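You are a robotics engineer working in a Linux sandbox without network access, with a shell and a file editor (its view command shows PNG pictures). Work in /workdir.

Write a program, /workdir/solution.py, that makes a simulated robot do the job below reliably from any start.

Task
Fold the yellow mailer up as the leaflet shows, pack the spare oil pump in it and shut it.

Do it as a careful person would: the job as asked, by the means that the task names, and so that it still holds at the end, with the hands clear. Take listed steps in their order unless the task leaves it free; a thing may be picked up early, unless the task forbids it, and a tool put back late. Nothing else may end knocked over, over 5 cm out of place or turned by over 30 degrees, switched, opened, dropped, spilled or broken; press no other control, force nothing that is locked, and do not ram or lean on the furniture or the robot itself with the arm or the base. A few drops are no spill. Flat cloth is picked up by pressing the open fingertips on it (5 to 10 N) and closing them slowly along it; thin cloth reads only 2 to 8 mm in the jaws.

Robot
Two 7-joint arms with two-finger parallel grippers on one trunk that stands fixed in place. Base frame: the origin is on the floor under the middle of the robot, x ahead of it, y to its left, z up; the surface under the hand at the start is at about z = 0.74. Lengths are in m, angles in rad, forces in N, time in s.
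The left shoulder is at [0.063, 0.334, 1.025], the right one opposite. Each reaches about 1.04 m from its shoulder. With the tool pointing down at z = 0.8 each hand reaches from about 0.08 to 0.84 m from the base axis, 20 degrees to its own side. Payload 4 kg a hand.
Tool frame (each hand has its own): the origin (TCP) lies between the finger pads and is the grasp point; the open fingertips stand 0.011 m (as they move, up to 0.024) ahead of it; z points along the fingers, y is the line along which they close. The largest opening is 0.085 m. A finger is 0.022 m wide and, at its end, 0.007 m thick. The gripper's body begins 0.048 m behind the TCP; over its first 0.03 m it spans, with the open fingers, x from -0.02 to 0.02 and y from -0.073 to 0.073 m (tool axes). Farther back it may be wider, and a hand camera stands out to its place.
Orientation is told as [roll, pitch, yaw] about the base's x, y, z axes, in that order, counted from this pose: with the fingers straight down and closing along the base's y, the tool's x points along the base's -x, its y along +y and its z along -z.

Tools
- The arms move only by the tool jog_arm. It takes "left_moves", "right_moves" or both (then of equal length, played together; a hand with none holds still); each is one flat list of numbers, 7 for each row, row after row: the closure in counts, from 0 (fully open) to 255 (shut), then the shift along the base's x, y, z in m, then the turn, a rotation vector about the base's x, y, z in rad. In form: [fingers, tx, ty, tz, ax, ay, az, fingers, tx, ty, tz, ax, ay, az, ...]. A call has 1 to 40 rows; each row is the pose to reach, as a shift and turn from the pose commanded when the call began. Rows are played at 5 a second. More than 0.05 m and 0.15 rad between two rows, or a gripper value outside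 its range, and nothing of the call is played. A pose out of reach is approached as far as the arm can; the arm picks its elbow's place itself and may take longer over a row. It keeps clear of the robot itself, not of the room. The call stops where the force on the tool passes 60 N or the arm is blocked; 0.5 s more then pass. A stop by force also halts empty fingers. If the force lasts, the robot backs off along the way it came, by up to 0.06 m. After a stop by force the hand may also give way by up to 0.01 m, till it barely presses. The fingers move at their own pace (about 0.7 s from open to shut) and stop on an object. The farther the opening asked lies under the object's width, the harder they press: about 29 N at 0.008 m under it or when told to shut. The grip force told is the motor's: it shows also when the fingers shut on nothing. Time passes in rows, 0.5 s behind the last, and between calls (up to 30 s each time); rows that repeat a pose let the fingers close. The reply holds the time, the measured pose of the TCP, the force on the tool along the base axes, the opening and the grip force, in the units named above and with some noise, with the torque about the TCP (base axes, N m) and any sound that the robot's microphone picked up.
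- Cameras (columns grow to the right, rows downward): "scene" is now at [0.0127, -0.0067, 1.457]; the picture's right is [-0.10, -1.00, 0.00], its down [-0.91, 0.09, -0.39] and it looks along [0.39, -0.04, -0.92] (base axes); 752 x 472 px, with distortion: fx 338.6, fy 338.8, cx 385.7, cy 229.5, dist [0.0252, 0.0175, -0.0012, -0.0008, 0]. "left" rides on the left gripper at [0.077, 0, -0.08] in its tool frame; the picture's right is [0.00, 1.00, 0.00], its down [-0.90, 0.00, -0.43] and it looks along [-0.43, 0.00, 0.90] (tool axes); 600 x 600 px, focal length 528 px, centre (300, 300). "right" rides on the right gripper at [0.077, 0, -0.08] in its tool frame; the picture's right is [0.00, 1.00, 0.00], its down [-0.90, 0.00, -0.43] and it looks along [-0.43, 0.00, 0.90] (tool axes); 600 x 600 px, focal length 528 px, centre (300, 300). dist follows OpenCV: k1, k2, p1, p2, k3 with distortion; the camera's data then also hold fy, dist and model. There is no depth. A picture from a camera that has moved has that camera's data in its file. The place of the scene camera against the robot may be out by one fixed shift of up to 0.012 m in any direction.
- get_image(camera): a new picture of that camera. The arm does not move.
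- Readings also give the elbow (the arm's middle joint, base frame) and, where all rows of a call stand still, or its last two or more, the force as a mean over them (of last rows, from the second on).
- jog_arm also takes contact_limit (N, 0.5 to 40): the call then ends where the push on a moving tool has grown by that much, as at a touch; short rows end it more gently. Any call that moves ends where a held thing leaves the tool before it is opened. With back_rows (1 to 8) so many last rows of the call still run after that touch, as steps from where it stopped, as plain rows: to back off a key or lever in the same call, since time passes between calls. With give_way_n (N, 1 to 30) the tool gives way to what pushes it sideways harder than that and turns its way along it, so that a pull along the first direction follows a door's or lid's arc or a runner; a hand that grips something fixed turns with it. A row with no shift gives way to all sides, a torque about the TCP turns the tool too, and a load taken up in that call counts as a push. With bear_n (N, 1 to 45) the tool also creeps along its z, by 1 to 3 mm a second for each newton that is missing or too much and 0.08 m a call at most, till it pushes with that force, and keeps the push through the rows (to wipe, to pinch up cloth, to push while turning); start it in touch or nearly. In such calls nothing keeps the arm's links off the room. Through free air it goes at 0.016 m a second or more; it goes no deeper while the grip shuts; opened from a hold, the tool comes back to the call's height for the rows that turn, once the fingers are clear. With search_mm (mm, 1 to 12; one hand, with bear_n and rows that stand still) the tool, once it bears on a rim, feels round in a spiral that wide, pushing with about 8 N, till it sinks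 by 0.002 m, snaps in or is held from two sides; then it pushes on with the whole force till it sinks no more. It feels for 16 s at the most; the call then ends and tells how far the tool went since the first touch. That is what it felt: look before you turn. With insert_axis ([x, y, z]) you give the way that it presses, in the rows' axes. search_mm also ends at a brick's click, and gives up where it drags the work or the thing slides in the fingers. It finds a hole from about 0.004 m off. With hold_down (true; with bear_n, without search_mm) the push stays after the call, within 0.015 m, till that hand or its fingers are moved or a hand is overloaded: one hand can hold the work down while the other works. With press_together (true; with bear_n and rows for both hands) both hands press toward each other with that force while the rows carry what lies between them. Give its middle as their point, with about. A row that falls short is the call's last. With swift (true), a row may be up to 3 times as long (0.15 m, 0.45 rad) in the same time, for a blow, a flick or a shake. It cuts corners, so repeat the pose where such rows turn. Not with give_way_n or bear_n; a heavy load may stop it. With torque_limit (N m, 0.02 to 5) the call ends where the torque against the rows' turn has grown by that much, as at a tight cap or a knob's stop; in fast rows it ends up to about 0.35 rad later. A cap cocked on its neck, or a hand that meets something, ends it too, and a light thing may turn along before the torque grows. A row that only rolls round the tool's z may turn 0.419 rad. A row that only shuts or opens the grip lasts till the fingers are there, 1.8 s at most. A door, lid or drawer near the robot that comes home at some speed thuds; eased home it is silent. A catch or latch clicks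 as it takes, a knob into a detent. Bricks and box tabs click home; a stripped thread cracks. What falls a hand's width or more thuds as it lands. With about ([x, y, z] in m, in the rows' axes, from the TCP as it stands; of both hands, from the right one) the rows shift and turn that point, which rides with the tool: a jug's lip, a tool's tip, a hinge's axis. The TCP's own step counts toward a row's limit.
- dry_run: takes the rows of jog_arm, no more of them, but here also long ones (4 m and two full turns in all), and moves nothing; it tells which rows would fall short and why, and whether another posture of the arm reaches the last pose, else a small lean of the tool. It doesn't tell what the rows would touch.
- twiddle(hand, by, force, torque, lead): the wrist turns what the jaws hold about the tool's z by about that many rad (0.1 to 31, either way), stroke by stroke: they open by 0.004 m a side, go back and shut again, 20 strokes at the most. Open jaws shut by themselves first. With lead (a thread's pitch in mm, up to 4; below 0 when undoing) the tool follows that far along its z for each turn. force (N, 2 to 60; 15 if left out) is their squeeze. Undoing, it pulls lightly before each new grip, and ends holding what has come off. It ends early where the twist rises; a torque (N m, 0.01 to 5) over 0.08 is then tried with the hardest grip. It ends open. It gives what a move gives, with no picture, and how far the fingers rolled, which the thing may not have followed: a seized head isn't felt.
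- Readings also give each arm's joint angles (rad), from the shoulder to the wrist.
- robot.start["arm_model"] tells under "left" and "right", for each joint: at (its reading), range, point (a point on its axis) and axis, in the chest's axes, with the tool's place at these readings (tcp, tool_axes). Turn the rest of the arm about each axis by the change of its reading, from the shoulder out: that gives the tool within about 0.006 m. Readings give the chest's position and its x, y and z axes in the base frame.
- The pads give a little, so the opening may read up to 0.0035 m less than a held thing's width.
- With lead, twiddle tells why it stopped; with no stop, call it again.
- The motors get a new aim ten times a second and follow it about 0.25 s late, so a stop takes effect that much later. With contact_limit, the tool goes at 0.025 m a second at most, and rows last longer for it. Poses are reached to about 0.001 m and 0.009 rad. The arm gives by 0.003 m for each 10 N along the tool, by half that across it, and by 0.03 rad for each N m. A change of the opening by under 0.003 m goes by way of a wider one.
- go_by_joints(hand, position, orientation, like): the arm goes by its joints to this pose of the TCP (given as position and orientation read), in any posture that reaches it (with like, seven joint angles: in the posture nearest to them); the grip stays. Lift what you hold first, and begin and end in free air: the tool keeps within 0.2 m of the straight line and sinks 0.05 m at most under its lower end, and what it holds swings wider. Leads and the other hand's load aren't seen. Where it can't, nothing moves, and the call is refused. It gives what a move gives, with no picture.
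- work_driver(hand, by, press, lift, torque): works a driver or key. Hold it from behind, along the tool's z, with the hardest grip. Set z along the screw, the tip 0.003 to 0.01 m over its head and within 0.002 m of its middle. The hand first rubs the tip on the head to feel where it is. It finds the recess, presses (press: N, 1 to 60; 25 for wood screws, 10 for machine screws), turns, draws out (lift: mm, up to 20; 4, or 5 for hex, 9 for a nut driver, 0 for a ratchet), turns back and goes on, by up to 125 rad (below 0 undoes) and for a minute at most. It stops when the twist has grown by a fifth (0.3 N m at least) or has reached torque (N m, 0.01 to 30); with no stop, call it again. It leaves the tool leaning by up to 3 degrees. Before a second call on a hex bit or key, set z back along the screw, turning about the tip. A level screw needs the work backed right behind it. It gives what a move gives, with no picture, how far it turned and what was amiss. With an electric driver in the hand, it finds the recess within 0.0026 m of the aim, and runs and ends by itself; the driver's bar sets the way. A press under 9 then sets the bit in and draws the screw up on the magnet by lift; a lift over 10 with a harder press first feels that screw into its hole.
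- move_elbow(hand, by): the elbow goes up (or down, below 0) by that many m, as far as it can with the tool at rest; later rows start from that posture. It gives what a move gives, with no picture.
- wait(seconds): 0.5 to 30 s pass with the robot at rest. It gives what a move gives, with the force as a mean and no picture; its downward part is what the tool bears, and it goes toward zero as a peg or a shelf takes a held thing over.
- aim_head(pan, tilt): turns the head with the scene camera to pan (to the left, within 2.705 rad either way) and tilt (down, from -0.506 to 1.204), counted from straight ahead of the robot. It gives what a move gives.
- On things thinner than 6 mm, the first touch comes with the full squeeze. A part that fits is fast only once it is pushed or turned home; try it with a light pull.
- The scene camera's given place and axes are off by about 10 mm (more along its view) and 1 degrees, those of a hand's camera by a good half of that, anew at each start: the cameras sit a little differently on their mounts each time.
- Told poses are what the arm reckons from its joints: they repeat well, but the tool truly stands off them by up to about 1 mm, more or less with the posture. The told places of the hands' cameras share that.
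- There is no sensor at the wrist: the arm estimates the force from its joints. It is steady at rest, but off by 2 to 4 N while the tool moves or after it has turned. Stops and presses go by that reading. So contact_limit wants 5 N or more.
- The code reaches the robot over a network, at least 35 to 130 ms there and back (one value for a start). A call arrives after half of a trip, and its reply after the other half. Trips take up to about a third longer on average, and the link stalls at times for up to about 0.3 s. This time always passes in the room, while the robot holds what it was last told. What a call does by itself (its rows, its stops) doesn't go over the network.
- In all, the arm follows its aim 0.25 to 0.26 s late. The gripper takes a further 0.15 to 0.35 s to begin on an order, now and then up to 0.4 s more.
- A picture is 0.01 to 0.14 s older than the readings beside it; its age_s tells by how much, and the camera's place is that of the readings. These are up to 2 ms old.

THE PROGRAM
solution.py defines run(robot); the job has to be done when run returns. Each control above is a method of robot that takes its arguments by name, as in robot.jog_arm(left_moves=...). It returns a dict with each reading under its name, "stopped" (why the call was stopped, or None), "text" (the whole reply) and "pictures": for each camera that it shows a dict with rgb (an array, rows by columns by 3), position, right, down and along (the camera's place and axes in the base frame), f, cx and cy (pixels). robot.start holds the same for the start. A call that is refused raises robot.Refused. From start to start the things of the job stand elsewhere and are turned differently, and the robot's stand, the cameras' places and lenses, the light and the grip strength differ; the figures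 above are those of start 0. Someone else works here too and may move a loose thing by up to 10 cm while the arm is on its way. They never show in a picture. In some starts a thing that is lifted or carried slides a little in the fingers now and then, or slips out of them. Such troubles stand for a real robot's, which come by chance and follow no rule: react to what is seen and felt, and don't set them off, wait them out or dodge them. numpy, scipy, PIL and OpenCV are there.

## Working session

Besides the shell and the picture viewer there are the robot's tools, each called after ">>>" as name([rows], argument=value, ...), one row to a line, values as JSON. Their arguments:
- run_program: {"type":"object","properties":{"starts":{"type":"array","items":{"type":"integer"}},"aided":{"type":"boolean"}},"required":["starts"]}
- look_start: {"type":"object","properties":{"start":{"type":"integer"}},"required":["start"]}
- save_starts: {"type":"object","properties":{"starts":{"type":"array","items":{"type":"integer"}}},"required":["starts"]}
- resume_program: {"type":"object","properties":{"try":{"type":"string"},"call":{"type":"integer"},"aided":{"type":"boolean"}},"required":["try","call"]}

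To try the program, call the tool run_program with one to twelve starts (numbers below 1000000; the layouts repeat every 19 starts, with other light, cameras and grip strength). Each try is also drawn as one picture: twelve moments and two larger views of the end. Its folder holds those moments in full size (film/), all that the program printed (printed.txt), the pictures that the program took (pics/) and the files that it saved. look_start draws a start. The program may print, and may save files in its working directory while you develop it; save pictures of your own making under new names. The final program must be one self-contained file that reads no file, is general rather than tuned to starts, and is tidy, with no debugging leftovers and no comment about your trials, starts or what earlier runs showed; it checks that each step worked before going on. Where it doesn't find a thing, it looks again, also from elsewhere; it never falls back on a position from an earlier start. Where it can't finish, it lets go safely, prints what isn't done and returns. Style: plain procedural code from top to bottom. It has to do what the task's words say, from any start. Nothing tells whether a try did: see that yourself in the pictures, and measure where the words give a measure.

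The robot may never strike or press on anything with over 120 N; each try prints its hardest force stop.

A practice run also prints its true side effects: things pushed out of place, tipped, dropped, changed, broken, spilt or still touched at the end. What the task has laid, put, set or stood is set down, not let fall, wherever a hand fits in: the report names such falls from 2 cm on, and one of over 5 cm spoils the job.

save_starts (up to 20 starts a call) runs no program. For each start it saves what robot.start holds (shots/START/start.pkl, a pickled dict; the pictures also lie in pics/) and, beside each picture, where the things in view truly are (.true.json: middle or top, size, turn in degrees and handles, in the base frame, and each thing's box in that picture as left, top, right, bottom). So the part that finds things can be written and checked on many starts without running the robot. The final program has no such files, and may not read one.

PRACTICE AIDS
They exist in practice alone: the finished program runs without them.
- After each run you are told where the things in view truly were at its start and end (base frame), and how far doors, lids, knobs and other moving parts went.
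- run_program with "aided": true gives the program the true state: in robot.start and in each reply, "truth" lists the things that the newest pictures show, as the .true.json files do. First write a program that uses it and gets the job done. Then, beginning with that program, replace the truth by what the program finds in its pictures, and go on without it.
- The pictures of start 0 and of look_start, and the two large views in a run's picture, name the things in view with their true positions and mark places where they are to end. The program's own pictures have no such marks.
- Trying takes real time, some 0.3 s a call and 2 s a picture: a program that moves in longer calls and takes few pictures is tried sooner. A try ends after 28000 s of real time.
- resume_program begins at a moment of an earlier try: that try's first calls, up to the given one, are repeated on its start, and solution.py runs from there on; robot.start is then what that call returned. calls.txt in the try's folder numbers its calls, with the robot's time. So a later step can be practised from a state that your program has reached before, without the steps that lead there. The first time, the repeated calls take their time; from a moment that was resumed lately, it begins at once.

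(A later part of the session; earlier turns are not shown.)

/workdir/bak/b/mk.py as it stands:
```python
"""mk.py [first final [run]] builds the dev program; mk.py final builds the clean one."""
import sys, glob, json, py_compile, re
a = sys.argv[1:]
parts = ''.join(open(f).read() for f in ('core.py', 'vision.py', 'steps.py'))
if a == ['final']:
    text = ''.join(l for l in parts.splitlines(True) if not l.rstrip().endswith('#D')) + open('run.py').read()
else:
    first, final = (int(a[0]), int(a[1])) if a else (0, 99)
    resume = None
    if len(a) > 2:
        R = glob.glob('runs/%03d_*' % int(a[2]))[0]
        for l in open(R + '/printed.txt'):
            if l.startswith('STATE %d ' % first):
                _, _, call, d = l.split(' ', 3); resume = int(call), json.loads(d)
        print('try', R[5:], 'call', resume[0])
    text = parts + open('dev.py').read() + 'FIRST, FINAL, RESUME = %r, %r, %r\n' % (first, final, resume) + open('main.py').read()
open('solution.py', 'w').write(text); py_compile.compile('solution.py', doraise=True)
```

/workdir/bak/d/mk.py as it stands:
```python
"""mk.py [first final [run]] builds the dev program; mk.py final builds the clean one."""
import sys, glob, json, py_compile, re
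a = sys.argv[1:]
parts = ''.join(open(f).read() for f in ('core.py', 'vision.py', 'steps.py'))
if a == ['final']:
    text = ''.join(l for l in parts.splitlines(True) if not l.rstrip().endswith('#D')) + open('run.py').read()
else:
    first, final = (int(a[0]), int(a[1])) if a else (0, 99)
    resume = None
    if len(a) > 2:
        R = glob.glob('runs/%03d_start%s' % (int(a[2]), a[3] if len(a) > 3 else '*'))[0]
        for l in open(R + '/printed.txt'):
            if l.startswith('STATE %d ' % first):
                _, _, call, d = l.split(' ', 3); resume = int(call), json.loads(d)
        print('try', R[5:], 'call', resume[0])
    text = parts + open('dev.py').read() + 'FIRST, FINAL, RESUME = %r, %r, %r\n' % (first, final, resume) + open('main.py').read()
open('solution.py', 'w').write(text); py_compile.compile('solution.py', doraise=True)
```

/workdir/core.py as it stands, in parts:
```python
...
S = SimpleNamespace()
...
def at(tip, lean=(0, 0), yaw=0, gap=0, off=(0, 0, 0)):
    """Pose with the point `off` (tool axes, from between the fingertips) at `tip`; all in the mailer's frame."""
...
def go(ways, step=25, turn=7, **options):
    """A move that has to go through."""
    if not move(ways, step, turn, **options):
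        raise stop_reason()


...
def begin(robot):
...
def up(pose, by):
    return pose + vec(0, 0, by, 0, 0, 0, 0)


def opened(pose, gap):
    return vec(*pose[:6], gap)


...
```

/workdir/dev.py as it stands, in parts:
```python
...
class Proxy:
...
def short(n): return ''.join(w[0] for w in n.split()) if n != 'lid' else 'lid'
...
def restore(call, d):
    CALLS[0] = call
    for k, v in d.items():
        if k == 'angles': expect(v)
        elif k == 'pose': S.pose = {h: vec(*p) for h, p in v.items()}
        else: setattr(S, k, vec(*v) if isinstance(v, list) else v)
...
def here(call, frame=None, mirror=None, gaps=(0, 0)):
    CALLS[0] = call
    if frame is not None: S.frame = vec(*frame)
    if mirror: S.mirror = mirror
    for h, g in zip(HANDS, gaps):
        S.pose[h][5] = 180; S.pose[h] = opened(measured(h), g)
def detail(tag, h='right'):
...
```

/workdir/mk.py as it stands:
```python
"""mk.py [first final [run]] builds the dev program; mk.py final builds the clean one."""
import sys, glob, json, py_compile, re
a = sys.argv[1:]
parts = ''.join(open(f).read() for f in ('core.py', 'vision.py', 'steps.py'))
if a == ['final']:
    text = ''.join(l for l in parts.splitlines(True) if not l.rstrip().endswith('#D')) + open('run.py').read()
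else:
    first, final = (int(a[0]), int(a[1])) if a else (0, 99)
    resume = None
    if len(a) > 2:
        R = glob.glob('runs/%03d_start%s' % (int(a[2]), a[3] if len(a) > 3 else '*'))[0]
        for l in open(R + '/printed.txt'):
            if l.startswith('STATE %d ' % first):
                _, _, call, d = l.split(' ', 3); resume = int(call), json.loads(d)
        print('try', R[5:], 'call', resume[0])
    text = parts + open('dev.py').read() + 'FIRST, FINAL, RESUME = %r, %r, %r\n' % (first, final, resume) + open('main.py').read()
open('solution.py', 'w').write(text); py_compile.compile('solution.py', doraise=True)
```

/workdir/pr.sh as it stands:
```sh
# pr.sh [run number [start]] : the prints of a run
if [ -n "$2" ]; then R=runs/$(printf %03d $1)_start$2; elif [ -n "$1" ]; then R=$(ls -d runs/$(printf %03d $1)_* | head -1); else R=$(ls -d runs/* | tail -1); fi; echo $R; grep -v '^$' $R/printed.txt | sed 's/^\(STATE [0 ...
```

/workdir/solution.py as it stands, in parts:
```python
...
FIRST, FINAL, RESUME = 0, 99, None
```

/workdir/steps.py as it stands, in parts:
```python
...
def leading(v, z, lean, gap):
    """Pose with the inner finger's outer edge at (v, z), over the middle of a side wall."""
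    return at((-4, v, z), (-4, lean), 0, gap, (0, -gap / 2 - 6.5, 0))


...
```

View /workdir/runs/067_start46/film.png

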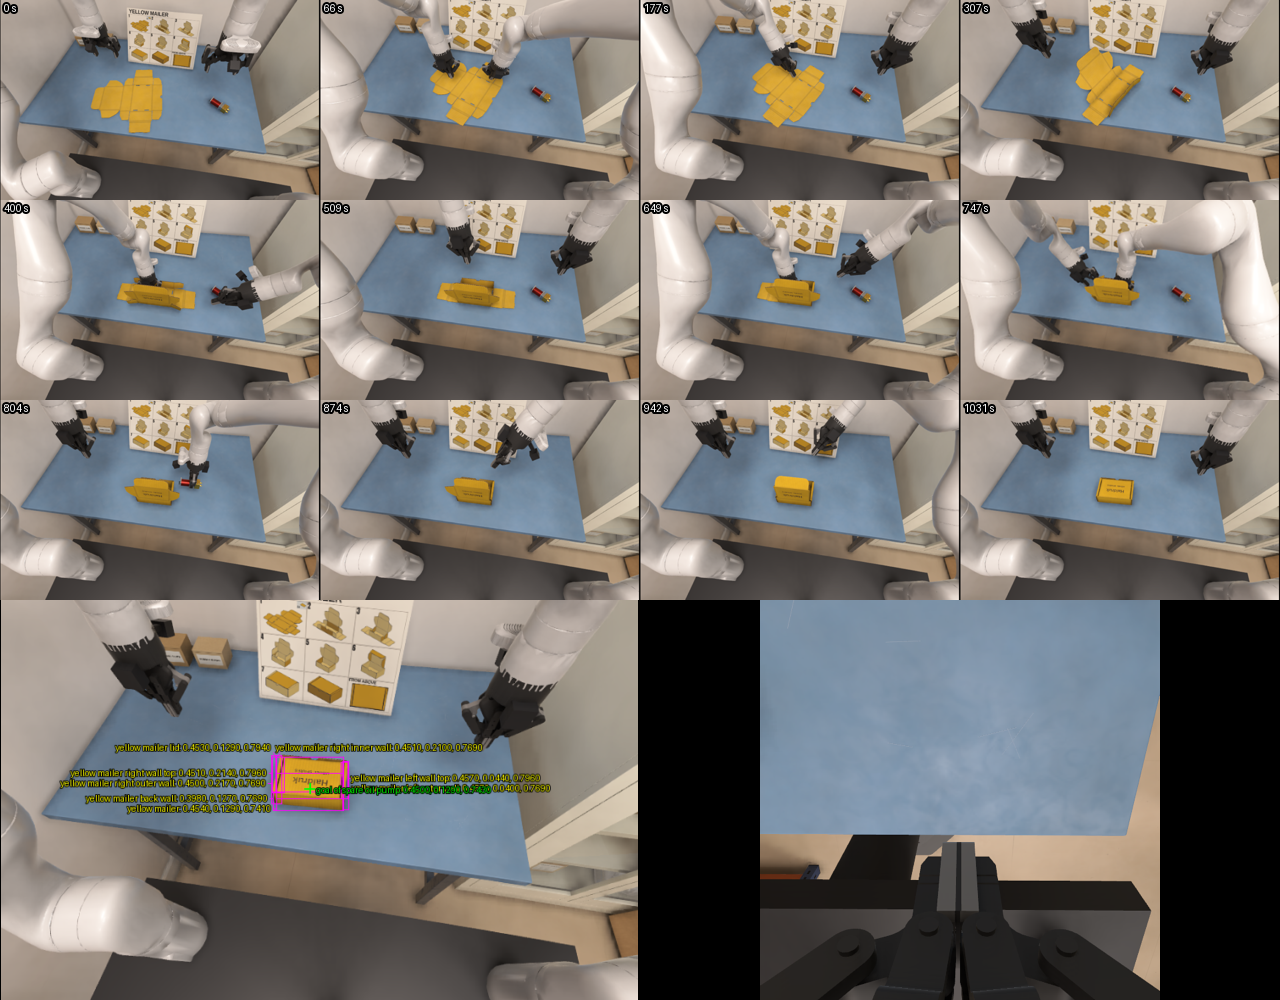

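```bash
cd /workdir; W=200 sh pr.sh 67 46 | sed -n '/== fold the right side/,/== fold the left side/p' | grep -v "^ *fit"; echo; W=200 sh pr.sh 67 47 | sed -n '/== fold the right side/,/== pack/p' | grep -E "low|pinched|pressed|again|seat|TEXT"; echo;  W=200 sh pr.sh 67 43 | sed -n '/== pack the pump/,/== fold the right wing/p' | grep -v "^ *fit"
```

```text
== fold the right side #199 t=506
 square #211 t=533 bw=88 fw=88 | d [-0.6, 0.3, -0.1] | L [8, 0, 31] R [4, 4, -4]
 floor 0.4 #216 t=541 | d [-0.7, 0.1, 0.1] | L [8, -2, 32] R [8, 5, 3] r gap 51.7 f 1
 flick #217 t=544 liw=39 lwt=11 | d [-0.8, 0.3, -0.1] | L [8, -7, 34] R [7, 15, 3] r gap 52.4 f 6
 rest #218 t=546 liw=15 lwt=-0 | d [-0.8, 0.6, -0.1] | L [6, 1, 31] R [5, 4, -3]
 arc #220 t=554 lbe=90 lfe=90 liw=30 low=90 lwt=10 | d [-1.2, 0.6, -0.1] | L [7, 2, 30] R [2, 8, -4]
 top #225 t=568 fw=87 liw=33 lwt=79 | d [-1.3, 0.6, 0.1] | L [4, 0, 30] R [6, 5, 1]
 roof #226 t=571 lbe=89 lfe=86 liw=17 low=51 lwt=40 | d [-1.3, 0.6, -0.1] | L [4, 0, 30] R [5, 6, -5]
 before #226 t=571 | d [-1.3, 0.6, -0.1] | L [4, 0, 30] R [5, 6, -5]
 gather #232 t=580 lfe=90 liw=28 low=90 lwt=72 | d [-1.7, 0.6, -0.0] | L [6, 0, 29] R [5, 8, -3]
 low #236 t=588 bw=87 liw=67 low=89 lwt=93 | d [-0.3, -0.8, 0.1] tilt 1 | L [3, 3, 6] R [4, 4, -4] r gap 27.6 f 2
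 pinched #237 t=596 liw=110 low=90 lwt=70 | d [-0.5, -0.3, 0.1] tilt 4 | L [3, 4, 6] R [6, 4, -3] r gap 9.2 f 18
 pressed #238 t=597 | d [-2.8, -1.8, -0.9] | L [2, 5, 6] R [7, 5, 7] r gap 9.2 f 18
 again #241 t=603 | d [-1.8, -0.1, 0.1] | L [1, 4, 6] R [4, 4, -6] r gap 9.2 f 26
 pressed #242 t=605 lbe=90 liw=109 lwt=71 | d [-1.8, -0.1, 0.1] | L [1, 3, 6] R [10, 8, 21] r gap 9.2 f 26
 again #245 t=609 liw=106 lwt=74 | d [-1.8, 0.2, 0.1] | L [1, 3, 6] R [5, 5, -4] r gap 9.7 f 28
 pressed #246 t=611 | d [-1.8, -0.1, 0.1] | L [1, 2, 6] R [12, 11, 24] r gap 9.7 f 28
 again #249 t=615 liw=105 lwt=75 | d [-1.8, -0.1, 0.1] | L [2, 2, 5] R [5, 4, -5] r gap 9.7 f 26
 pressed #250 t=617 | d [-1.8, -0.1, 0.1] | L [2, 1, 5] R [12, 11, 25] r gap 9.7 f 27
 again #253 t=621 liw=103 lwt=77 | d [-1.8, 0.2, 0.1] | L [2, 1, 6] R [6, 5, -5] r gap 9.7 f 27
 pressed #254 t=623 | d [-1.8, -0.1, 0.1] | L [1, 1, 6] R [13, 11, 23] r gap 9.7 f 27
fold the right side: the tabs do not click into their slots
 end #262 t=638 liw=102 rfe=86 | d [-2.5, 0.2, 0.1] | L [2, 1, 4] R [6, 5, -4]
folds {'right outer': 90}
== fold the right side #263 t=638
 before #271 t=649 | d [-0.5, -0.0, -0.1] | L [7, -2, 30] R [5, 4, -4]
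 gather #276 t=661 | d [-0.8, 0.6, -0.1] | L [8, 0, 30] R [4, 6, -4]
 low #280 t=669 | d [-0.8, -2.2, -0.1] | L [1, 2, 6] R [4, 4, -5]
 pinched #281 t=671 lwt=78 rbe=88 | d [0.0, 0.1, 0.0] | L [1, 2, 6] R [6, 2, -4] r gap 9.2 f 43
 pressed #282 t=673 | d [-0.8, -0.2, -0.1] | L [1, 2, 6] R [10, 9, 18] r gap 9.2 f 42
 again #285 t=678 | d [-1.0, -0.2, 0.0] | L [2, 1, 4] R [5, 5, -5] r gap 9.7 f 16
 TEXT #286 [('heard', 'click, click')]
 pressed #286 t=680 liw=100 lwt=80 | d [-1.3, -0.4, 0.0] | L [1, 2, 6] R [9, 7, 20] r gap 9.7 f 16
 seat #290 t=688 liw=87 lwt=93 | d [-1.3, -0.5, 0.0] | L [0, 4, 6] R [11, 8, 18]
 end #294 t=695 lwt=92 | d [-1.4, 0.1, 0.1] | L [1, 2, 5] R [6, 4, -5]
folds {'right outer': 90}
STATE 11 295
== fold the left side #295 t=695

 arc #233 t=566 lfe=90 liw=32 low=90 lwt=10 | d [-2.1, 1.7, -0.2] | L [6, -2, 24] R [1, -1, 0] r gap 29.6 f 1
 roof #239 t=584 lfe=87 liw=18 low=51 lwt=42 | d [-2.4, 1.7, -0.2] | L [8, -4, 27] R [0, -2, -1]
 gather #245 t=592 lfe=90 liw=29 low=90 lwt=74 | d [-2.6, 2.0, -0.2] | L [6, -4, 27] R [0, -1, 0] r gap 46.0 f 1
 low #249 t=602 bw=87 liw=65 low=89 lwt=96 | d [-1.5, -0.4, -0.3] tilt 1 | L [3, -2, 4] R [0, -2, 0] r gap 27.2 f 10
 pinched #250 t=604 fw=87 liw=110 low=90 lwt=70 | d [-2.0, 0.3, -0.3] tilt 2 | L [3, -2, 4] R [-1, -1, 1] r gap 9.2 f 22
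 pressed #251 t=605 | d [-3.5, -0.7, -0.3] | L [4, -3, 3] R [2, 1, 14] r gap 9.2 f 23
 again #254 t=610 liw=105 lwt=75 | d [-2.0, 0.1, -0.3] | L [5, -3, 5] R [0, -2, -1] r gap 9.6 f 21
 TEXT #255 [('heard', 'click, click')]
 pressed #255 t=613 liw=99 lwt=81 rbe=88 | d [-2.5, -1.4, -0.3] | L [3, -3, 4] R [0, -1, 13] r gap 9.6 f 12
 seat #259 t=621 liw=86 lwt=94 | d [-0.0, 0.6, 0.7] | L [4, -1, 2] R [8, -1, 23]
 low #295 t=693 riw=62 row=89 rwt=98 | d [-1.9, 1.6, 0.5] | L [3, -2, 8] R [1, -4, -1] l gap 26.8 f 1
 pinched #296 t=695 riw=108 row=90 rwt=72 | d [-0.4, -0.9, 0.3] | L [5, -2, 10] R [0, -3, -2] l gap 9.2 f 33
 pressed #297 t=697 riw=106 rwt=74 | d [-0.4, -0.9, 0.3] | L [10, -3, 35] R [2, -3, -2] l gap 9.2 f 33
 again #300 t=701 riw=104 rwt=76 | d [-0.4, -0.1, 0.2] | L [2, -2, 4] R [2, -3, -2] l gap 9.6 f 22
 TEXT #301 [('heard', 'click, click')]
 pressed #301 t=704 riw=98 rwt=82 | d [-0.4, 0.1, 0.3] | L [2, 0, 10] R [0, -2, -1] l gap 9.6 f 11
 seat #305 t=712 riw=86 rwt=95 | d [1.1, -1.1, 0.4] | L [8, -4, 31] R [-2, 0, 1]

== pack the pump #288 t=717
pump [ 442. -265. 248.] [ 444. -268. 68.] ([445, -265, 757], -112.0, 0)
pump [ 444. -268. 248.] [ 444. -268. 68.] ([445, -265, 757], -112.0, 0)
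pump [ 444. -268. 248.] [ 443. -271. 68.] ([445, -265, 757], -112.0, 0)
 STOPPED #300 stopped in row 14 (right hand): the held thing left the tool; the commanded pose is now the measured one
pack the pump: the pump slipped out of the fingers
 STOPPED #301 stopped in row 1 (right hand): the held thing left the tool; the commanded pose is now the measured one
 end #306 t=749 | d [1.0, -0.6, -0.2] | L [-1, -3, 0] R [-4, 0, -3]
== pack the pump #310 t=755
pump [ 456. -106. 269.] [ 459. -109. 89.] ([459, -106, 757], -91.0, 0)
pump [ 459. -109. 269.] [ 459. -109. 89.] ([459, -106, 757], -91.0, 0)
pump [ 459. -109. 269.] [ 458. -111. 89.] ([459, -106, 757], -91.0, 0)
 STOPPED #325 stopped in row 6 (right hand): the force on the tool changed by as much as was asked; the commanded pose now l
 down -0.2 #325 t=779 | d [1.2, -0.6, -0.2] | L [-1, -4, 1] R [0, 0, -1] r gap 34.0 f 41
 end #329 t=789 | d [1.1, -0.5, 0.1] | L [-1, -2, 1] R [-3, -3, 0]
pump ends [[ -1. 48. 0.]
 [ -4. -62. 0.]] ([450, 109, 760], -91.0, 0) [452. 110. 89.]
STATE 13 333
== fold the right wing #333 t=796
```

```bash
cd /workdir; W=200 sh pr.sh 67 46 | sed -n '/== fold the right side/,/== fold the left side/p' | grep "^ *fit" | head -4; cat > main.py <<'EOF'
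def run(robot):
    begin(Proxy(robot)); restore(*RESUME); here(238, FRAME, 1, (0, 0))
    hand = 'right'
    S.pose[hand] = up(leading(79, 8, 0, 0), -12) if 0 else S.pose[hand]
    def over(v, z, gap=0):
        return at((-4, v, z), (-4, 0), 0, gap)
    detail('start')
    go({hand: opened(up(S.pose[hand], 8), 13)}, hold=2)
    for wide, gap in ((13, 7), (17, 7), (13, 8), (13, 9), (11, 7), (20, 8)):
        go({hand: over(85.5, 28, wide)}, 5, hold=2)
        detail('wide %s' % wide)
        go({hand: over(85.5, 28, gap)}, hold=3)
        detail('gap %s' % gap)
    print('\n' * 3000)
EOF
grep -n "^23[5-9] " runs/067_start46/calls.txt
```

```text
 fit #202 sl q=0.92 [446.6 126.4 180.1] err [0.5, 0.4, -0.1]
 fit #207 sr q=0.99 [446.2 126.3 180.1] err [0.1, 0.3, -0.1]
 fit #215 sr q=0.98 [446.5 125.9 179.9] err [-0.3, 0.1, 0.1]
 fit #263 s q=0.78 [448.8 126.1 180.2] err [-0.2, 0.4, -0.2]
235:235 585.5 s jog_arm
236:236 588.3 s jog_arm
237:237 595.7 s jog_arm
238:238 597.2 s jog_arm
239:239 598.4 s jog_arm
```

```bash
cd /workdir; sed -i 's/FRAME/(446.5, 125.9, 179.9)/; /if 0 else/d' main.py; python3 mk.py 10 10 67 46
```

```text
try 067_start46 call 199
```

>>> resume_program(try="067_start46", call=238, aided=true)

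```text
start 46: the program ran to its end; ended at 621 s after 26 calls; force stops 0; side effects: spares mailer left side is still touched; spares mailer left inner is still touched; picture: runs/068_start46/film.png
truly, at the start (base frame, m): yellow mailer middle [0.498, 0.207, 0.741], turned 8.0 degrees; spare oil pump middle [0.492, -0.207, 0.757], turned 56.0 degrees; yellow mailer inside top [0.497, 0.211, 0.743], turned 8.0 degrees; yellow mailer right lid wing middle [0.57, 0.387, 0.741], turned to 0.0 degrees (shut 90.0, open 0.0); yellow mailer right back ear middle [0.595, 0.305, 0.741], turned to 0.0 degrees (shut 90.0, open 0.0); yellow mailer lid middle [0.474, 0.372, 0.741], turned to -0.0 degrees (shut 90.0, open 0.0); yellow mailer back wall middle [0.486, 0.29, 0.741], turned to -0.0 degrees (shut 90.0, open 0.0); yellow mailer tuck flap middle [0.462, 0.45, 0.741], turned to -0.0 degrees (shut 90.0, open 0.0); yellow mailer right outer wall middle [0.613, 0.224, 0.741], turned to -0.0 degrees (shut 90.0, open 0.0); yellow mailer right wall top middle [0.643, 0.229, 0.741], turned to 0.0 degrees (shut 90.0, open 0.0); yellow mailer right inner wall middle [0.673, 0.233, 0.741], turned to 0.0 degrees (shut 90.0, open 0.0); yellow mailer left lid wing middle [0.378, 0.359, 0.741], turned to 0.0 degrees (shut 90.0, open 0.0); yellow mailer left back ear middle [0.377, 0.273, 0.741], turned to 0.0 degrees (shut 90.0, open 0.0); yellow mailer right front ear middle [0.619, 0.141, 0.741], turned to -0.0 degrees (shut 90.0, open 0.0); yellow mailer front wall middle [0.51, 0.124, 0.741], turned to 0.0 degrees (shut 90.0, open 0.0); yellow mailer left outer wall middle [0.383, 0.19, 0.741], turned to -0.0 degrees (shut 90.0, open 0.0)
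truly, at the end (base frame, m): yellow mailer middle [0.446, 0.125, 0.741], turned 90.0 degrees; spare oil pump middle [0.492, -0.207, 0.757], turned 56.0 degrees; yellow mailer inside top [0.442, 0.125, 0.743], turned 90.0 degrees; yellow mailer left wall top middle [0.446, 0.04, 0.798], turned to 70.9 degrees (shut 90.0, open 0.0); yellow mailer left inner wall middle [0.446, 0.043, 0.772], turned to 109.2 degrees (shut 90.0, open 0.0); yellow mailer left outer wall middle [0.446, 0.036, 0.769], turned to 89.9 degrees (shut 90.0, open 0.0); yellow mailer left front ear middle [0.479, 0.04, 0.769], turned to 89.5 degrees (shut 90.0, open 0.0); yellow mailer left lid wing middle [0.382, 0.028, 0.852], turned to 0.4 degrees (shut 90.0, open 0.0); yellow mailer front wall middle [0.504, 0.125, 0.769], turned to 86.4 degrees (shut 90.0, open 0.0); yellow mailer back wall middle [0.387, 0.125, 0.769], turned to 86.1 degrees (shut 90.0, open 0.0); yellow mailer lid middle [0.382, 0.125, 0.851], turned to -0.0 degrees (shut 90.0, open 0.0); yellow mailer tuck flap middle [0.382, 0.125, 0.929], turned to 12.7 degrees (shut 90.0, open 0.0); yellow mailer right lid wing middle [0.382, 0.222, 0.852], turned to 0.3 degrees (shut 90.0, open 0.0); yellow mailer right front ear middle [0.479, 0.211, 0.769], turned to 86.1 degrees (shut 90.0, open 0.0); yellow mailer right back ear middle [0.412, 0.21, 0.769], turned to 88.1 degrees (shut 90.0, open 0.0); yellow mailer right outer wall middle [0.445, 0.241, 0.742], turned to 0.4 degrees (shut 90.0, open 0.0)
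truly, parts that move: yellow mailer right lid wing turns from 90 (shut) to 0 (open) degrees: 0 at the start, 0 to 0.4 on the way, 0.3 at the end; yellow mailer right back ear turns from 90 (shut) to 0 (open) degrees: 0 at the start, -27.9 to 151.3 on the way, 88.1 at the end; yellow mailer lid turns from 90 (shut) to 0 (open) degrees: -0 at the start, -0 to 4.3 on the way, -0 at the end; yellow mailer back wall turns from 90 (shut) to 0 (open) degrees: -0 at the start, -0.1 to 148.2 on the way, 86.1 at the end; yellow mailer tuck flap turns from 90 (shut) to 0 (open) degrees: -0 at the start, -6.3 to 65.5 on the way, 12.7 at the end; yellow mailer right outer wall turns from 90 (shut) to 0 (open) degrees: -0 at the start, -0.1 to 2.4 on the way, 0.4 at the end; yellow mailer right wall top turns from 90 (shut) to 0 (open) degrees: 0 at the start, -0.9 to 1.4 on the way, 1 at the end; yellow mailer right inner wall turns from 90 (shut) to 0 (open) degrees: 0 at the start, 0 to 1.4 on the way, 1.1 at the end
```

```bash
cd /workdir; W=200 sh pr.sh 68 46
```

```text
runs/068_start46
 start #239 90.0 nan nan 89.5 nan z 2 2 1 2 fw/bw 86.4 86.8 tip [-4.4, 85.4, 2.3] gap 9.2 f 19 [7, 5, 7]
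 wide 13 #242 89.5 nan nan 89.5 nan z 20 9 13 16 fw/bw 86.4 86.8 tip [-3.8, 83.0, 20.9] gap 13.6 f 1 [4, 4, -7]
 gap 7 #244 90.0 nan nan 89.6 nan z 19 20 17 22 fw/bw 86.4 86.7 tip [-3.8, 85.5, 20.4] gap 9.2 f 26 [4, 4, -5]
 wide 17 #246 89.2 nan nan 89.4 nan z 21 6 11 15 fw/bw 86.4 86.7 tip [-3.7, 80.5, 21.4] gap 17.6 f 1 [4, 4, -6]
 gap 7 #248 90.0 nan nan 89.6 nan z 20 20 18 22 fw/bw 86.4 86.7 tip [-3.8, 85.5, 20.9] gap 9.2 f 18 [3, 3, -4]
 wide 13 #250 89.6 nan nan 89.5 nan z 21 6 11 15 fw/bw 86.4 86.7 tip [-3.8, 82.6, 20.9] gap 13.6 f 1 [4, 4, -4]
 gap 8 #252 90.0 nan nan 89.6 nan z 19 19 17 21 fw/bw 86.4 86.4 tip [-3.5, 85.6, 20.6] gap 9.2 f 16 [4, 5, -4]
 wide 13 #254 89.6 nan nan 89.5 nan z 20 6 11 15 fw/bw 86.4 86.4 tip [-3.9, 82.6, 20.5] gap 13.6 f 1 [5, 6, -5]
 gap 9 #256 90.0 nan nan 89.6 nan z 19 19 16 22 fw/bw 86.4 86.4 tip [-3.7, 85.4, 20.6] gap 9.2 f 14 [5, 5, -5]
 wide 11 #258 nan nan nan 89.5 nan z - 1 1 1 fw/bw 86.4 86.2 tip [-3.3, 84.3, 20.8] gap 12.0 f 1 [6, 3, -3]
 gap 7 #260 90.0 nan nan 89.5 nan z 2 2 2 2 fw/bw 86.4 86.2 tip [-2.8, 85.4, 21.0] gap 9.2 f 30 [6, 4, -4]
 wide 20 #262 89.8 nan nan 89.5 nan z 1 1 1 1 fw/bw 86.4 86.1 tip [-2.9, 85.4, 20.8] gap 19.2 f 0 [5, 5, -5]
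 gap 8 #264 89.9 nan nan 89.5 nan z 1 2 2 1 fw/bw 86.4 86.1 tip [-3.0, 85.7, 20.7] gap 9.2 f 20 [6, 6, -5]
```

```bash
cd /workdir; cat > main.py <<'EOF'
def run(robot):
    begin(Proxy(robot)); restore(*RESUME); here(238, (446.5, 125.9, 179.9), 1, (0, 0))
    hand = 'right'
    S.pose[hand] = up(leading(79, 8, 0, 0), -12)
    def over(v, z, gap=0):
        return at((-4, v, z), (-4, 0), 0, gap)
    def show(tag):
        detail(tag); T = NEW[0]
        print('      ', {short(n): T[n]['now'] for n in ('left wall top', 'left inner wall') if n in T})
    show('start')
    for _ in range(4):
        if S.clicks:
            break
        go({hand: opened(up(S.pose[hand], 12), 13)}, hold=2); show('loose')
        go({hand: over(85.5, 28, 13)}, 5); show('up')
        go({hand: over(85.5, 28, 7)}, hold=3); show('again')
        go({hand: over(85.5, 12, 7)}, 3, hold=2); show('pressed')
    print('\n' * 3000)
EOF
python3 mk.py 10 10 67 46
```

```text
try 067_start46 call 199
```

>>> resume_program(try="067_start46", call=238, aided=true)

```text
start 46: the program ran to its end; ended at 625 s after 33 calls; force stops 0; side effects: spares mailer left side is still touched; spares mailer left inner is still touched; picture: runs/069_start46/film.png
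truly, at the start (base frame, m): yellow mailer middle [0.498, 0.207, 0.741], turned 8.0 degrees; spare oil pump middle [0.492, -0.207, 0.757], turned 56.0 degrees; yellow mailer inside top [0.497, 0.211, 0.743], turned 8.0 degrees; yellow mailer right lid wing middle [0.57, 0.387, 0.741], turned to 0.0 degrees (shut 90.0, open 0.0); yellow mailer right back ear middle [0.595, 0.305, 0.741], turned to 0.0 degrees (shut 90.0, open 0.0); yellow mailer lid middle [0.474, 0.372, 0.741], turned to -0.0 degrees (shut 90.0, open 0.0); yellow mailer back wall middle [0.486, 0.29, 0.741], turned to -0.0 degrees (shut 90.0, open 0.0); yellow mailer tuck flap middle [0.462, 0.45, 0.741], turned to -0.0 degrees (shut 90.0, open 0.0); yellow mailer right outer wall middle [0.613, 0.224, 0.741], turned to -0.0 degrees (shut 90.0, open 0.0); yellow mailer right wall top middle [0.643, 0.229, 0.741], turned to 0.0 degrees (shut 90.0, open 0.0); yellow mailer right inner wall middle [0.673, 0.233, 0.741], turned to 0.0 degrees (shut 90.0, open 0.0); yellow mailer left lid wing middle [0.378, 0.359, 0.741], turned to 0.0 degrees (shut 90.0, open 0.0); yellow mailer left back ear middle [0.377, 0.273, 0.741], turned to 0.0 degrees (shut 90.0, open 0.0); yellow mailer right front ear middle [0.619, 0.141, 0.741], turned to -0.0 degrees (shut 90.0, open 0.0); yellow mailer front wall middle [0.51, 0.124, 0.741], turned to 0.0 degrees (shut 90.0, open 0.0); yellow mailer left outer wall middle [0.383, 0.19, 0.741], turned to -0.0 degrees (shut 90.0, open 0.0)
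truly, at the end (base frame, m): yellow mailer middle [0.448, 0.126, 0.741], turned 90.0 degrees; spare oil pump middle [0.492, -0.207, 0.757], turned 56.0 degrees; yellow mailer inside top [0.444, 0.126, 0.743], turned 90.0 degrees; yellow mailer left wall top middle [0.448, 0.041, 0.798], turned to 70.3 degrees (shut 90.0, open 0.0); yellow mailer left inner wall middle [0.448, 0.044, 0.772], turned to 109.8 degrees (shut 90.0, open 0.0); yellow mailer left outer wall middle [0.448, 0.038, 0.769], turned to 90.4 degrees (shut 90.0, open 0.0); yellow mailer left front ear middle [0.481, 0.041, 0.769], turned to 89.8 degrees (shut 90.0, open 0.0); yellow mailer left back ear middle [0.414, 0.041, 0.769], turned to 89.8 degrees (shut 90.0, open 0.0); yellow mailer left lid wing middle [0.384, 0.029, 0.852], turned to 0.4 degrees (shut 90.0, open 0.0); yellow mailer front wall middle [0.506, 0.126, 0.769], turned to 86.4 degrees (shut 90.0, open 0.0); yellow mailer back wall middle [0.39, 0.126, 0.769], turned to 86.4 degrees (shut 90.0, open 0.0); yellow mailer lid middle [0.385, 0.126, 0.851], turned to 0.1 degrees (shut 90.0, open 0.0); yellow mailer tuck flap middle [0.385, 0.126, 0.93], turned to 12.7 degrees (shut 90.0, open 0.0); yellow mailer right lid wing middle [0.385, 0.223, 0.852], turned to 0.3 degrees (shut 90.0, open 0.0); yellow mailer right front ear middle [0.482, 0.212, 0.769], turned to 86.2 degrees (shut 90.0, open 0.0); yellow mailer right back ear middle [0.415, 0.212, 0.769], turned to 88.1 degrees (shut 90.0, open 0.0)
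truly, parts that move: yellow mailer right lid wing turns from 90 (shut) to 0 (open) degrees: 0 at the start, 0 to 0.3 on the way, 0.3 at the end; yellow mailer right back ear turns from 90 (shut) to 0 (open) degrees: 0 at the start, 0 to 88.2 on the way, 88.1 at the end; yellow mailer lid turns from 90 (shut) to 0 (open) degrees: -0 at the start, -0 to 0.4 on the way, 0.1 at the end; yellow mailer back wall turns from 90 (shut) to 0 (open) degrees: -0 at the start, -0 to 86.8 on the way, 86.4 at the end; yellow mailer tuck flap turns from 90 (shut) to 0 (open) degrees: -0 at the start, -0 to 12.8 on the way, 12.7 at the end; yellow mailer right outer wall turns from 90 (shut) to 0 (open) degrees: -0 at the start, -0 to -0 on the way, -0 at the end; yellow mailer right wall top turns from 90 (shut) to 0 (open) degrees: 0 at the start, 0 to 0 on the way, 0 at the end; yellow mailer right inner wall turns from 90 (shut) to 0 (open) degrees: 0 at the start, 0 to 0 on the way, 0 at the end
```

```bash
cd /workdir; W=200 sh pr.sh 69 46
```

```text
runs/069_start46
 start #239 90.0 70.0 110.1 89.5 89.5 z 2 - 1 2 fw/bw 86.4 86.8 tip [-4.6, 85.3, 2.3] gap 9.2 f 19 [7, 5, 7]
 {'lwt': 70.0, 'liw': 110.1}
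 loose #241 89.6 69.9 105.5 89.5 89.5 z 7 - 4 5 fw/bw 86.4 86.8 tip [-4.6, 83.6, 7.5] gap 13.6 f 1 [5, 4, -5]
 {'lwt': 69.9, 'liw': 105.5}
 up #243 89.6 70.1 105.4 89.5 89.5 z 28 - 19 20 fw/bw 86.4 86.8 tip [-4.4, 82.4, 28.2] gap 13.6 f 1 [4, 4, -6]
 {'lwt': 70.1, 'liw': 105.4}
 again #245 90.0 69.1 111.0 89.6 89.6 z 26 - 25 28 fw/bw 86.4 86.7 tip [-4.4, 85.4, 27.7] gap 9.2 f 22 [4, 5, -5]
 {'lwt': 69.1, 'liw': 111.0}
 pressed #247 90.0 69.1 111.0 89.6 89.6 z 11 - 9 12 fw/bw 86.4 86.7 tip [-4.3, 85.3, 11.7] gap 9.2 f 22 [5, 3, -5]
 {'lwt': 69.1, 'liw': 111.0}
 loose #249 89.6 69.8 105.8 89.5 89.5 z 23 - 13 18 fw/bw 86.4 86.7 tip [-4.5, 82.9, 23.6] gap 13.6 f 1 [5, 3, -6]
 {'lwt': 69.8, 'liw': 105.8}
 up #251 89.6 69.9 105.7 89.5 89.5 z 27 - 16 21 fw/bw 86.4 86.7 tip [-4.8, 82.2, 27.8] gap 13.6 f 1 [6, 5, -5]
 {'lwt': 69.9, 'liw': 105.7}
 again #253 90.0 69.4 110.7 89.6 89.6 z 27 - 24 30 fw/bw 86.4 86.6 tip [-4.2, 85.3, 27.6] gap 9.2 f 22 [5, 6, -4]
 {'lwt': 69.4, 'liw': 110.7}
 pressed #255 90.0 69.4 110.7 89.6 89.6 z 11 - 8 13 fw/bw 86.4 86.6 tip [-4.4, 85.4, 11.5] gap 9.2 f 22 [5, 6, -4]
 {'lwt': 69.4, 'liw': 110.7}
 loose #257 89.8 69.4 109.2 89.5 89.5 z 1 - 1 1 fw/bw 86.4 86.4 tip [-3.0, 85.3, 23.8] gap 13.2 f 0 [6, 5, -6]
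 {'lwt': 69.4, 'liw': 109.2}
 up #259 89.8 69.4 109.2 89.5 89.5 z 1 - 1 1 fw/bw 86.4 86.4 tip [-2.8, 85.4, 27.2] gap 13.2 f 0 [5, 5, -6]
 {'lwt': 69.4, 'liw': 109.2}
 again #261 90.0 70.0 110.0 89.6 89.6 z 2 - 2 1 fw/bw 86.4 86.4 tip [-3.3, 85.4, 27.2] gap 9.2 f 28 [4, 4, -5]
 {'lwt': 70.0, 'liw': 110.0}
 pressed #263 90.3 70.1 109.9 89.8 89.8 z 1 - 1 1 fw/bw 86.4 86.4 tip [-3.4, 85.1, 27.2] gap 9.2 f 28 [12, 12, 23]
 {'lwt': 70.1, 'liw': 109.9}
 loose #265 89.7 69.8 107.9 89.5 89.5 z 1 - 1 1 fw/bw 86.4 86.4 tip [-2.9, 84.7, 23.2] gap 13.2 f 0 [5, 5, -4]
 {'lwt': 69.8, 'liw': 107.9}
 up #267 89.7 69.8 107.9 89.5 89.5 z 1 - 1 1 fw/bw 86.4 86.4 tip [-2.7, 84.8, 27.9] gap 13.2 f 0 [6, 5, -6]
 {'lwt': 69.8, 'liw': 107.9}
 again #269 90.0 69.9 110.1 89.6 89.6 z 2 - 2 2 fw/bw 86.4 86.4 tip [-2.2, 85.7, 27.6] gap 9.2 f 27 [6, 4, -5]
 {'lwt': 69.9, 'liw': 110.1}
 pressed #271 90.4 70.3 109.8 89.8 89.8 z 1 - 1 1 fw/bw 86.4 86.4 tip [-2.4, 85.3, 27.5] gap 9.2 f 27 [13, 12, 23]
 {'lwt': 70.3, 'liw': 109.8}
```

```bash
cd /workdir; cat > main.py <<'EOF'
def run(robot):
    begin(Proxy(robot)); restore(*RESUME); here(235, (446.5, 125.9, 179.9), 1, (0, 39))
    hand = 'right'
    S.pose[hand] = leading(45, 27, 8, 39)
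    def over(v, z, gap=0):
        return at((-4, v, z), (-4, 0), 0, gap)
    def show(tag):
        detail(tag); T = NEW[0]
    Z = 15
    show('start')
    go({hand: [leading(52, Z + 3, 0, 31), leading(56, Z, 0, 27)]}, 4, 4, hold=1); show('low')
    go({hand: [leading(83 - gap, Z, 0, gap) for gap in (23, 19, 15)]}, hold=2); show('half')
    go({hand: [leading(83 - gap, Z, 0, gap) for gap in (11, 7)] + [leading(79, Z, 0, 0)]}, hold=3); show('pinched')
    go({hand: up(S.pose[hand], -12)}, 4, hold=2); show('pressed')
    go({hand: up(S.pose[hand], -10)}, 4, hold=2); show('pressed')
    print('\n' * 3000)
EOF
python3 mk.py 10 10 67 46
```

```text
try 067_start46 call 199
```

>>> resume_program(try="067_start46", call=235, aided=true)

```text
start 46: the program ran to its end; ended at 596 s after 12 calls; force stops 0; side effects: spares mailer left side is still touched; spares mailer left inner is still touched; picture: runs/070_start46/film.png
truly, at the start (base frame, m): yellow mailer middle [0.498, 0.207, 0.741], turned 8.0 degrees; spare oil pump middle [0.492, -0.207, 0.757], turned 56.0 degrees; yellow mailer inside top [0.497, 0.211, 0.743], turned 8.0 degrees; yellow mailer right lid wing middle [0.57, 0.387, 0.741], turned to 0.0 degrees (shut 90.0, open 0.0); yellow mailer right back ear middle [0.595, 0.305, 0.741], turned to 0.0 degrees (shut 90.0, open 0.0); yellow mailer lid middle [0.474, 0.372, 0.741], turned to -0.0 degrees (shut 90.0, open 0.0); yellow mailer back wall middle [0.486, 0.29, 0.741], turned to -0.0 degrees (shut 90.0, open 0.0); yellow mailer tuck flap middle [0.462, 0.45, 0.741], turned to -0.0 degrees (shut 90.0, open 0.0); yellow mailer right outer wall middle [0.613, 0.224, 0.741], turned to -0.0 degrees (shut 90.0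, open 0.0); yellow mailer right wall top middle [0.643, 0.229, 0.741], turned to 0.0 degrees (shut 90.0, open 0.0); yellow mailer right inner wall middle [0.673, 0.233, 0.741], turned to 0.0 degrees (shut 90.0, open 0.0); yellow mailer left lid wing middle [0.378, 0.359, 0.741], turned to 0.0 degrees (shut 90.0, open 0.0); yellow mailer left back ear middle [0.377, 0.273, 0.741], turned to 0.0 degrees (shut 90.0, open 0.0); yellow mailer right front ear middle [0.619, 0.141, 0.741], turned to -0.0 degrees (shut 90.0, open 0.0); yellow mailer front wall middle [0.51, 0.124, 0.741], turned to 0.0 degrees (shut 90.0, open 0.0); yellow mailer left outer wall middle [0.383, 0.19, 0.741], turned to -0.0 degrees (shut 90.0, open 0.0)
truly, at the end (base frame, m): yellow mailer middle [0.448, 0.125, 0.742], turned 90.0 degrees; spare oil pump middle [0.492, -0.207, 0.757], turned 56.0 degrees; yellow mailer left inner wall middle [0.448, 0.044, 0.77], turned to 99.6 degrees (shut 90.0, open 0.0); yellow mailer left outer wall middle [0.448, 0.037, 0.769], turned to 90.0 degrees (shut 90.0, open 0.0); yellow mailer left wall top middle [0.448, 0.041, 0.797], turned to 80.9 degrees (shut 90.0, open 0.0); yellow mailer left front ear middle [0.482, 0.04, 0.769], turned to 89.6 degrees (shut 90.0, open 0.0); yellow mailer left lid wing middle [0.387, 0.028, 0.852], turned to 0.4 degrees (shut 90.0, open 0.0); yellow mailer front wall middle [0.507, 0.125, 0.769], turned to 86.5 degrees (shut 90.0, open 0.0); yellow mailer back wall middle [0.39, 0.125, 0.769], turned to 87.0 degrees (shut 90.0, open 0.0); yellow mailer tuck flap middle [0.389, 0.125, 0.93], turned to 12.8 degrees (shut 90.0, open 0.0); yellow mailer lid middle [0.387, 0.125, 0.851], turned to 0.7 degrees (shut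 90.0, open 0.0); yellow mailer right lid wing middle [0.387, 0.222, 0.853], turned to 0.3 degrees (shut 90.0, open 0.0); yellow mailer right front ear middle [0.482, 0.212, 0.769], turned to 86.4 degrees (shut 90.0, open 0.0); yellow mailer right back ear middle [0.415, 0.211, 0.769], turned to 88.4 degrees (shut 90.0, open 0.0); yellow mailer right outer wall middle [0.449, 0.241, 0.742], turned to 0.2 degrees (shut 90.0, open 0.0); yellow mailer right wall top middle [0.449, 0.272, 0.742], turned to -0.4 degrees (shut 90.0, open 0.0)
truly, parts that move: yellow mailer right lid wing turns from 90 (shut) to 0 (open) degrees: 0 at the start, 0 to 0.4 on the way, 0.3 at the end; yellow mailer right back ear turns from 90 (shut) to 0 (open) degrees: 0 at the start, -27.9 to 151.3 on the way, 88.4 at the end; yellow mailer lid turns from 90 (shut) to 0 (open) degrees: -0 at the start, -0 to 4.3 on the way, 0.7 at the end; yellow mailer back wall turns from 90 (shut) to 0 (open) degrees: -0 at the start, -0.1 to 148.2 on the way, 87 at the end; yellow mailer tuck flap turns from 90 (shut) to 0 (open) degrees: -0 at the start, -6.3 to 65.5 on the way, 12.8 at the end; yellow mailer right outer wall turns from 90 (shut) to 0 (open) degrees: -0 at the start, -0.1 to 0.5 on the way, 0.2 at the end; yellow mailer right wall top turns from 90 (shut) to 0 (open) degrees: 0 at the start, -0.9 to 0 on the way, -0.4 at the end; yellow mailer right inner wall turns from 90 (shut) to 0 (open) degrees: 0 at the start, 0 to 1 on the way, 0.4 at the end
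```

```bash
cd /workdir; W=200 sh pr.sh 70 46
```

```text
runs/070_start46
 start #236 88.7 nan nan 89.3 nan z 1 1 1 1 fw/bw 86.5 87.3 tip [-3.1, 71.7, 23.5] gap 38.8 f 0 [5, 4, -1]
 low #238 nan nan nan 89.4 nan z - 1 1 1 fw/bw 86.5 87.3 tip [-3.1, 77.4, 15.4] gap 26.7 f 1 [5, 5, -3]
 STOPPED #239 stopped in row 5 (right hand): the held thing left the tool; the commanded pose is now the measured one
 half #241 89.6 nan nan 89.5 nan z 1 1 1 1 fw/bw 86.5 87.0 tip [-2.3, 85.6, 15.7] gap 14.8 f 0 [6, 4, -5]
 pinched #243 nan nan nan 89.5 nan z - 2 2 1 fw/bw 86.5 87.0 tip [-2.3, 85.3, 15.5] gap 9.2 f 26 [6, 3, -4]
 pressed #245 nan nan nan 89.5 nan z - 2 2 2 fw/bw 86.5 87.0 tip [-2.3, 85.2, 15.4] gap 9.2 f 26 [11, 9, 18]
 TEXT #246 [('heard', 'click, click')]
 pressed #247 nan nan nan 89.6 nan z - 2 2 2 fw/bw 86.5 87.0 tip [-3.0, 84.9, 14.0] gap 9.2 f 27 [14, 13, 33]
```

```bash
cd /workdir; cat > main.py <<'EOF'
def run(robot):
    begin(Proxy(robot)); restore(*RESUME); here(235, (446.5, 125.9, 179.9), 1, (0, 39))
    hand = 'right'
    S.pose[hand] = leading(45, 27, 8, 39)
    def over(v, z, gap=0):
        return at((-4, v, z), (-4, 0), 0, gap)
    def show(tag):
        detail(tag); T = NEW[0]
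        print('      ', {short(n): T[n]['now'] for n in ('left wall top', 'left inner wall') if n in T})
    Z = 15
    show('start')
    go({hand: [leading(52, Z + 3, 0, 31), leading(56, Z, 0, 27)]}, 4, 4, hold=1); show('low')
    go({hand: [leading(83 - gap, Z, 0, gap) for gap in (23, 19, 15, 11, 7)] + [leading(79, Z, 0, 0)]}, hold=3); show('pinched')
    go({hand: opened(S.pose[hand], 7)}, hold=3); show('eased')
    for _ in range(3):
        go({hand: up(S.pose[hand], -8)}, 4, hold=2); show('pressed')
    print('\n' * 3000)
EOF
python3 mk.py 10 10 67 46
```

```text
try 067_start46 call 199
```

>>> resume_program(try="067_start46", call=235, aided=true)

```text
start 46: the program ran to its end; ended at 596 s after 13 calls; force stops 0; side effects: spares mailer left side is still touched; spares mailer left inner is still touched; picture: runs/071_start46/film.png
truly, at the start (base frame, m): yellow mailer middle [0.498, 0.207, 0.741], turned 8.0 degrees; spare oil pump middle [0.492, -0.207, 0.757], turned 56.0 degrees; yellow mailer inside top [0.497, 0.211, 0.743], turned 8.0 degrees; yellow mailer right lid wing middle [0.57, 0.387, 0.741], turned to 0.0 degrees (shut 90.0, open 0.0); yellow mailer right back ear middle [0.595, 0.305, 0.741], turned to 0.0 degrees (shut 90.0, open 0.0); yellow mailer lid middle [0.474, 0.372, 0.741], turned to -0.0 degrees (shut 90.0, open 0.0); yellow mailer back wall middle [0.486, 0.29, 0.741], turned to -0.0 degrees (shut 90.0, open 0.0); yellow mailer tuck flap middle [0.462, 0.45, 0.741], turned to -0.0 degrees (shut 90.0, open 0.0); yellow mailer right outer wall middle [0.613, 0.224, 0.741], turned to -0.0 degrees (shut 90.0, open 0.0); yellow mailer right wall top middle [0.643, 0.229, 0.741], turned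 to 0.0 degrees (shut 90.0, open 0.0); yellow mailer right inner wall middle [0.673, 0.233, 0.741], turned to 0.0 degrees (shut 90.0, open 0.0); yellow mailer left lid wing middle [0.378, 0.359, 0.741], turned to 0.0 degrees (shut 90.0, open 0.0); yellow mailer left back ear middle [0.377, 0.273, 0.741], turned to 0.0 degrees (shut 90.0, open 0.0); yellow mailer right front ear middle [0.619, 0.141, 0.741], turned to -0.0 degrees (shut 90.0, open 0.0); yellow mailer front wall middle [0.51, 0.124, 0.741], turned to 0.0 degrees (shut 90.0, open 0.0); yellow mailer left outer wall middle [0.383, 0.19, 0.741], turned to -0.0 degrees (shut 90.0, open 0.0)
truly, at the end (base frame, m): yellow mailer middle [0.448, 0.126, 0.742], turned 90.0 degrees; spare oil pump middle [0.492, -0.207, 0.757], turned 56.0 degrees; yellow mailer inside top [0.444, 0.126, 0.743], turned 90.0 degrees; yellow mailer left inner wall middle [0.448, 0.044, 0.77], turned to 98.9 degrees (shut 90.0, open 0.0); yellow mailer left outer wall middle [0.448, 0.038, 0.769], turned to 90.0 degrees (shut 90.0, open 0.0); yellow mailer left wall top middle [0.448, 0.041, 0.797], turned to 81.5 degrees (shut 90.0, open 0.0); yellow mailer left front ear middle [0.481, 0.041, 0.769], turned to 89.6 degrees (shut 90.0, open 0.0); yellow mailer front wall middle [0.506, 0.126, 0.769], turned to 86.5 degrees (shut 90.0, open 0.0); yellow mailer left lid wing middle [0.386, 0.029, 0.852], turned to 0.4 degrees (shut 90.0, open 0.0); yellow mailer back wall middle [0.39, 0.126, 0.769], turned to 86.9 degrees (shut 90.0, open 0.0); yellow mailer tuck flap middle [0.388, 0.126, 0.93], turned to 12.8 degrees (shut 90.0, open 0.0); yellow mailer lid middle [0.386, 0.126, 0.852], turned to 0.7 degrees (shut 90.0, open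 0.0); yellow mailer right lid wing middle [0.387, 0.223, 0.853], turned to 0.3 degrees (shut 90.0, open 0.0); yellow mailer right front ear middle [0.482, 0.212, 0.77], turned to 86.5 degrees (shut 90.0, open 0.0); yellow mailer right back ear middle [0.415, 0.212, 0.769], turned to 88.4 degrees (shut 90.0, open 0.0); yellow mailer right outer wall middle [0.448, 0.242, 0.742], turned to 0.2 degrees (shut 90.0, open 0.0)
truly, parts that move: yellow mailer right lid wing turns from 90 (shut) to 0 (open) degrees: 0 at the start, 0 to 0.3 on the way, 0.3 at the end; yellow mailer right back ear turns from 90 (shut) to 0 (open) degrees: 0 at the start, 0 to 88.7 on the way, 88.4 at the end; yellow mailer lid turns from 90 (shut) to 0 (open) degrees: -0 at the start, -0 to 1.2 on the way, 0.7 at the end; yellow mailer back wall turns from 90 (shut) to 0 (open) degrees: -0 at the start, -0 to 87.3 on the way, 86.9 at the end; yellow mailer tuck flap turns from 90 (shut) to 0 (open) degrees: -0 at the start, -0 to 12.8 on the way, 12.8 at the end; yellow mailer right outer wall turns from 90 (shut) to 0 (open) degrees: -0 at the start, -0 to 0.2 on the way, 0.2 at the end; yellow mailer right wall top turns from 90 (shut) to 0 (open) degrees: 0 at the start, 0 to 0 on the way, 0 at the end; yellow mailer right inner wall turns from 90 (shut) to 0 (open) degrees: 0 at the start, 0 to 0 on the way, 0 at the end
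```

```bash
cd /workdir; W=200 sh pr.sh 71 46
```

```text
runs/071_start46
 start #236 88.7 97.9 37.3 89.3 nan z 1 1 1 1 fw/bw 86.5 87.3 tip [-3.1, 71.7, 23.5] gap 38.8 f 0 [5, 4, -1]
 {'lwt': 97.9, 'liw': 37.3}
 low #238 88.8 98.0 58.5 89.4 nan z 2 1 1 1 fw/bw 86.5 87.3 tip [-3.4, 77.3, 15.4] gap 26.7 f 1 [5, 5, -3]
 {'lwt': 98.0, 'liw': 58.5}
 pinched #240 89.9 70.8 109.4 89.5 nan z 1 2 2 2 fw/bw 86.5 86.9 tip [-3.5, 85.4, 15.5] gap 9.2 f 27 [5, 4, -4]
 {'lwt': 70.8, 'liw': 109.4}
 eased #242 89.9 70.8 109.4 89.5 nan z 1 2 2 2 fw/bw 86.5 86.9 tip [-3.5, 85.4, 15.5] gap 9.2 f 27 [5, 4, -3]
 {'lwt': 70.8, 'liw': 109.4}
 pressed #244 89.9 70.8 109.3 89.5 nan z 1 2 2 2 fw/bw 86.5 86.9 tip [-3.7, 85.3, 15.4] gap 9.2 f 27 [10, 6, 12]
 {'lwt': 70.8, 'liw': 109.3}
 pressed #246 90.0 73.3 106.9 89.5 nan z 1 2 2 2 fw/bw 86.5 86.9 tip [-3.8, 85.2, 15.1] gap 9.2 f 27 [13, 10, 26]
 {'lwt': 73.3, 'liw': 106.9}
 TEXT #247 [('heard', 'click, click')]
 pressed #248 90.0 81.5 99.0 89.6 nan z 1 2 2 2 fw/bw 86.5 86.9 tip [-4.3, 85.4, 11.7] gap 9.2 f 28 [15, 14, 35]
 {'lwt': 81.5, 'liw': 99.0}
```

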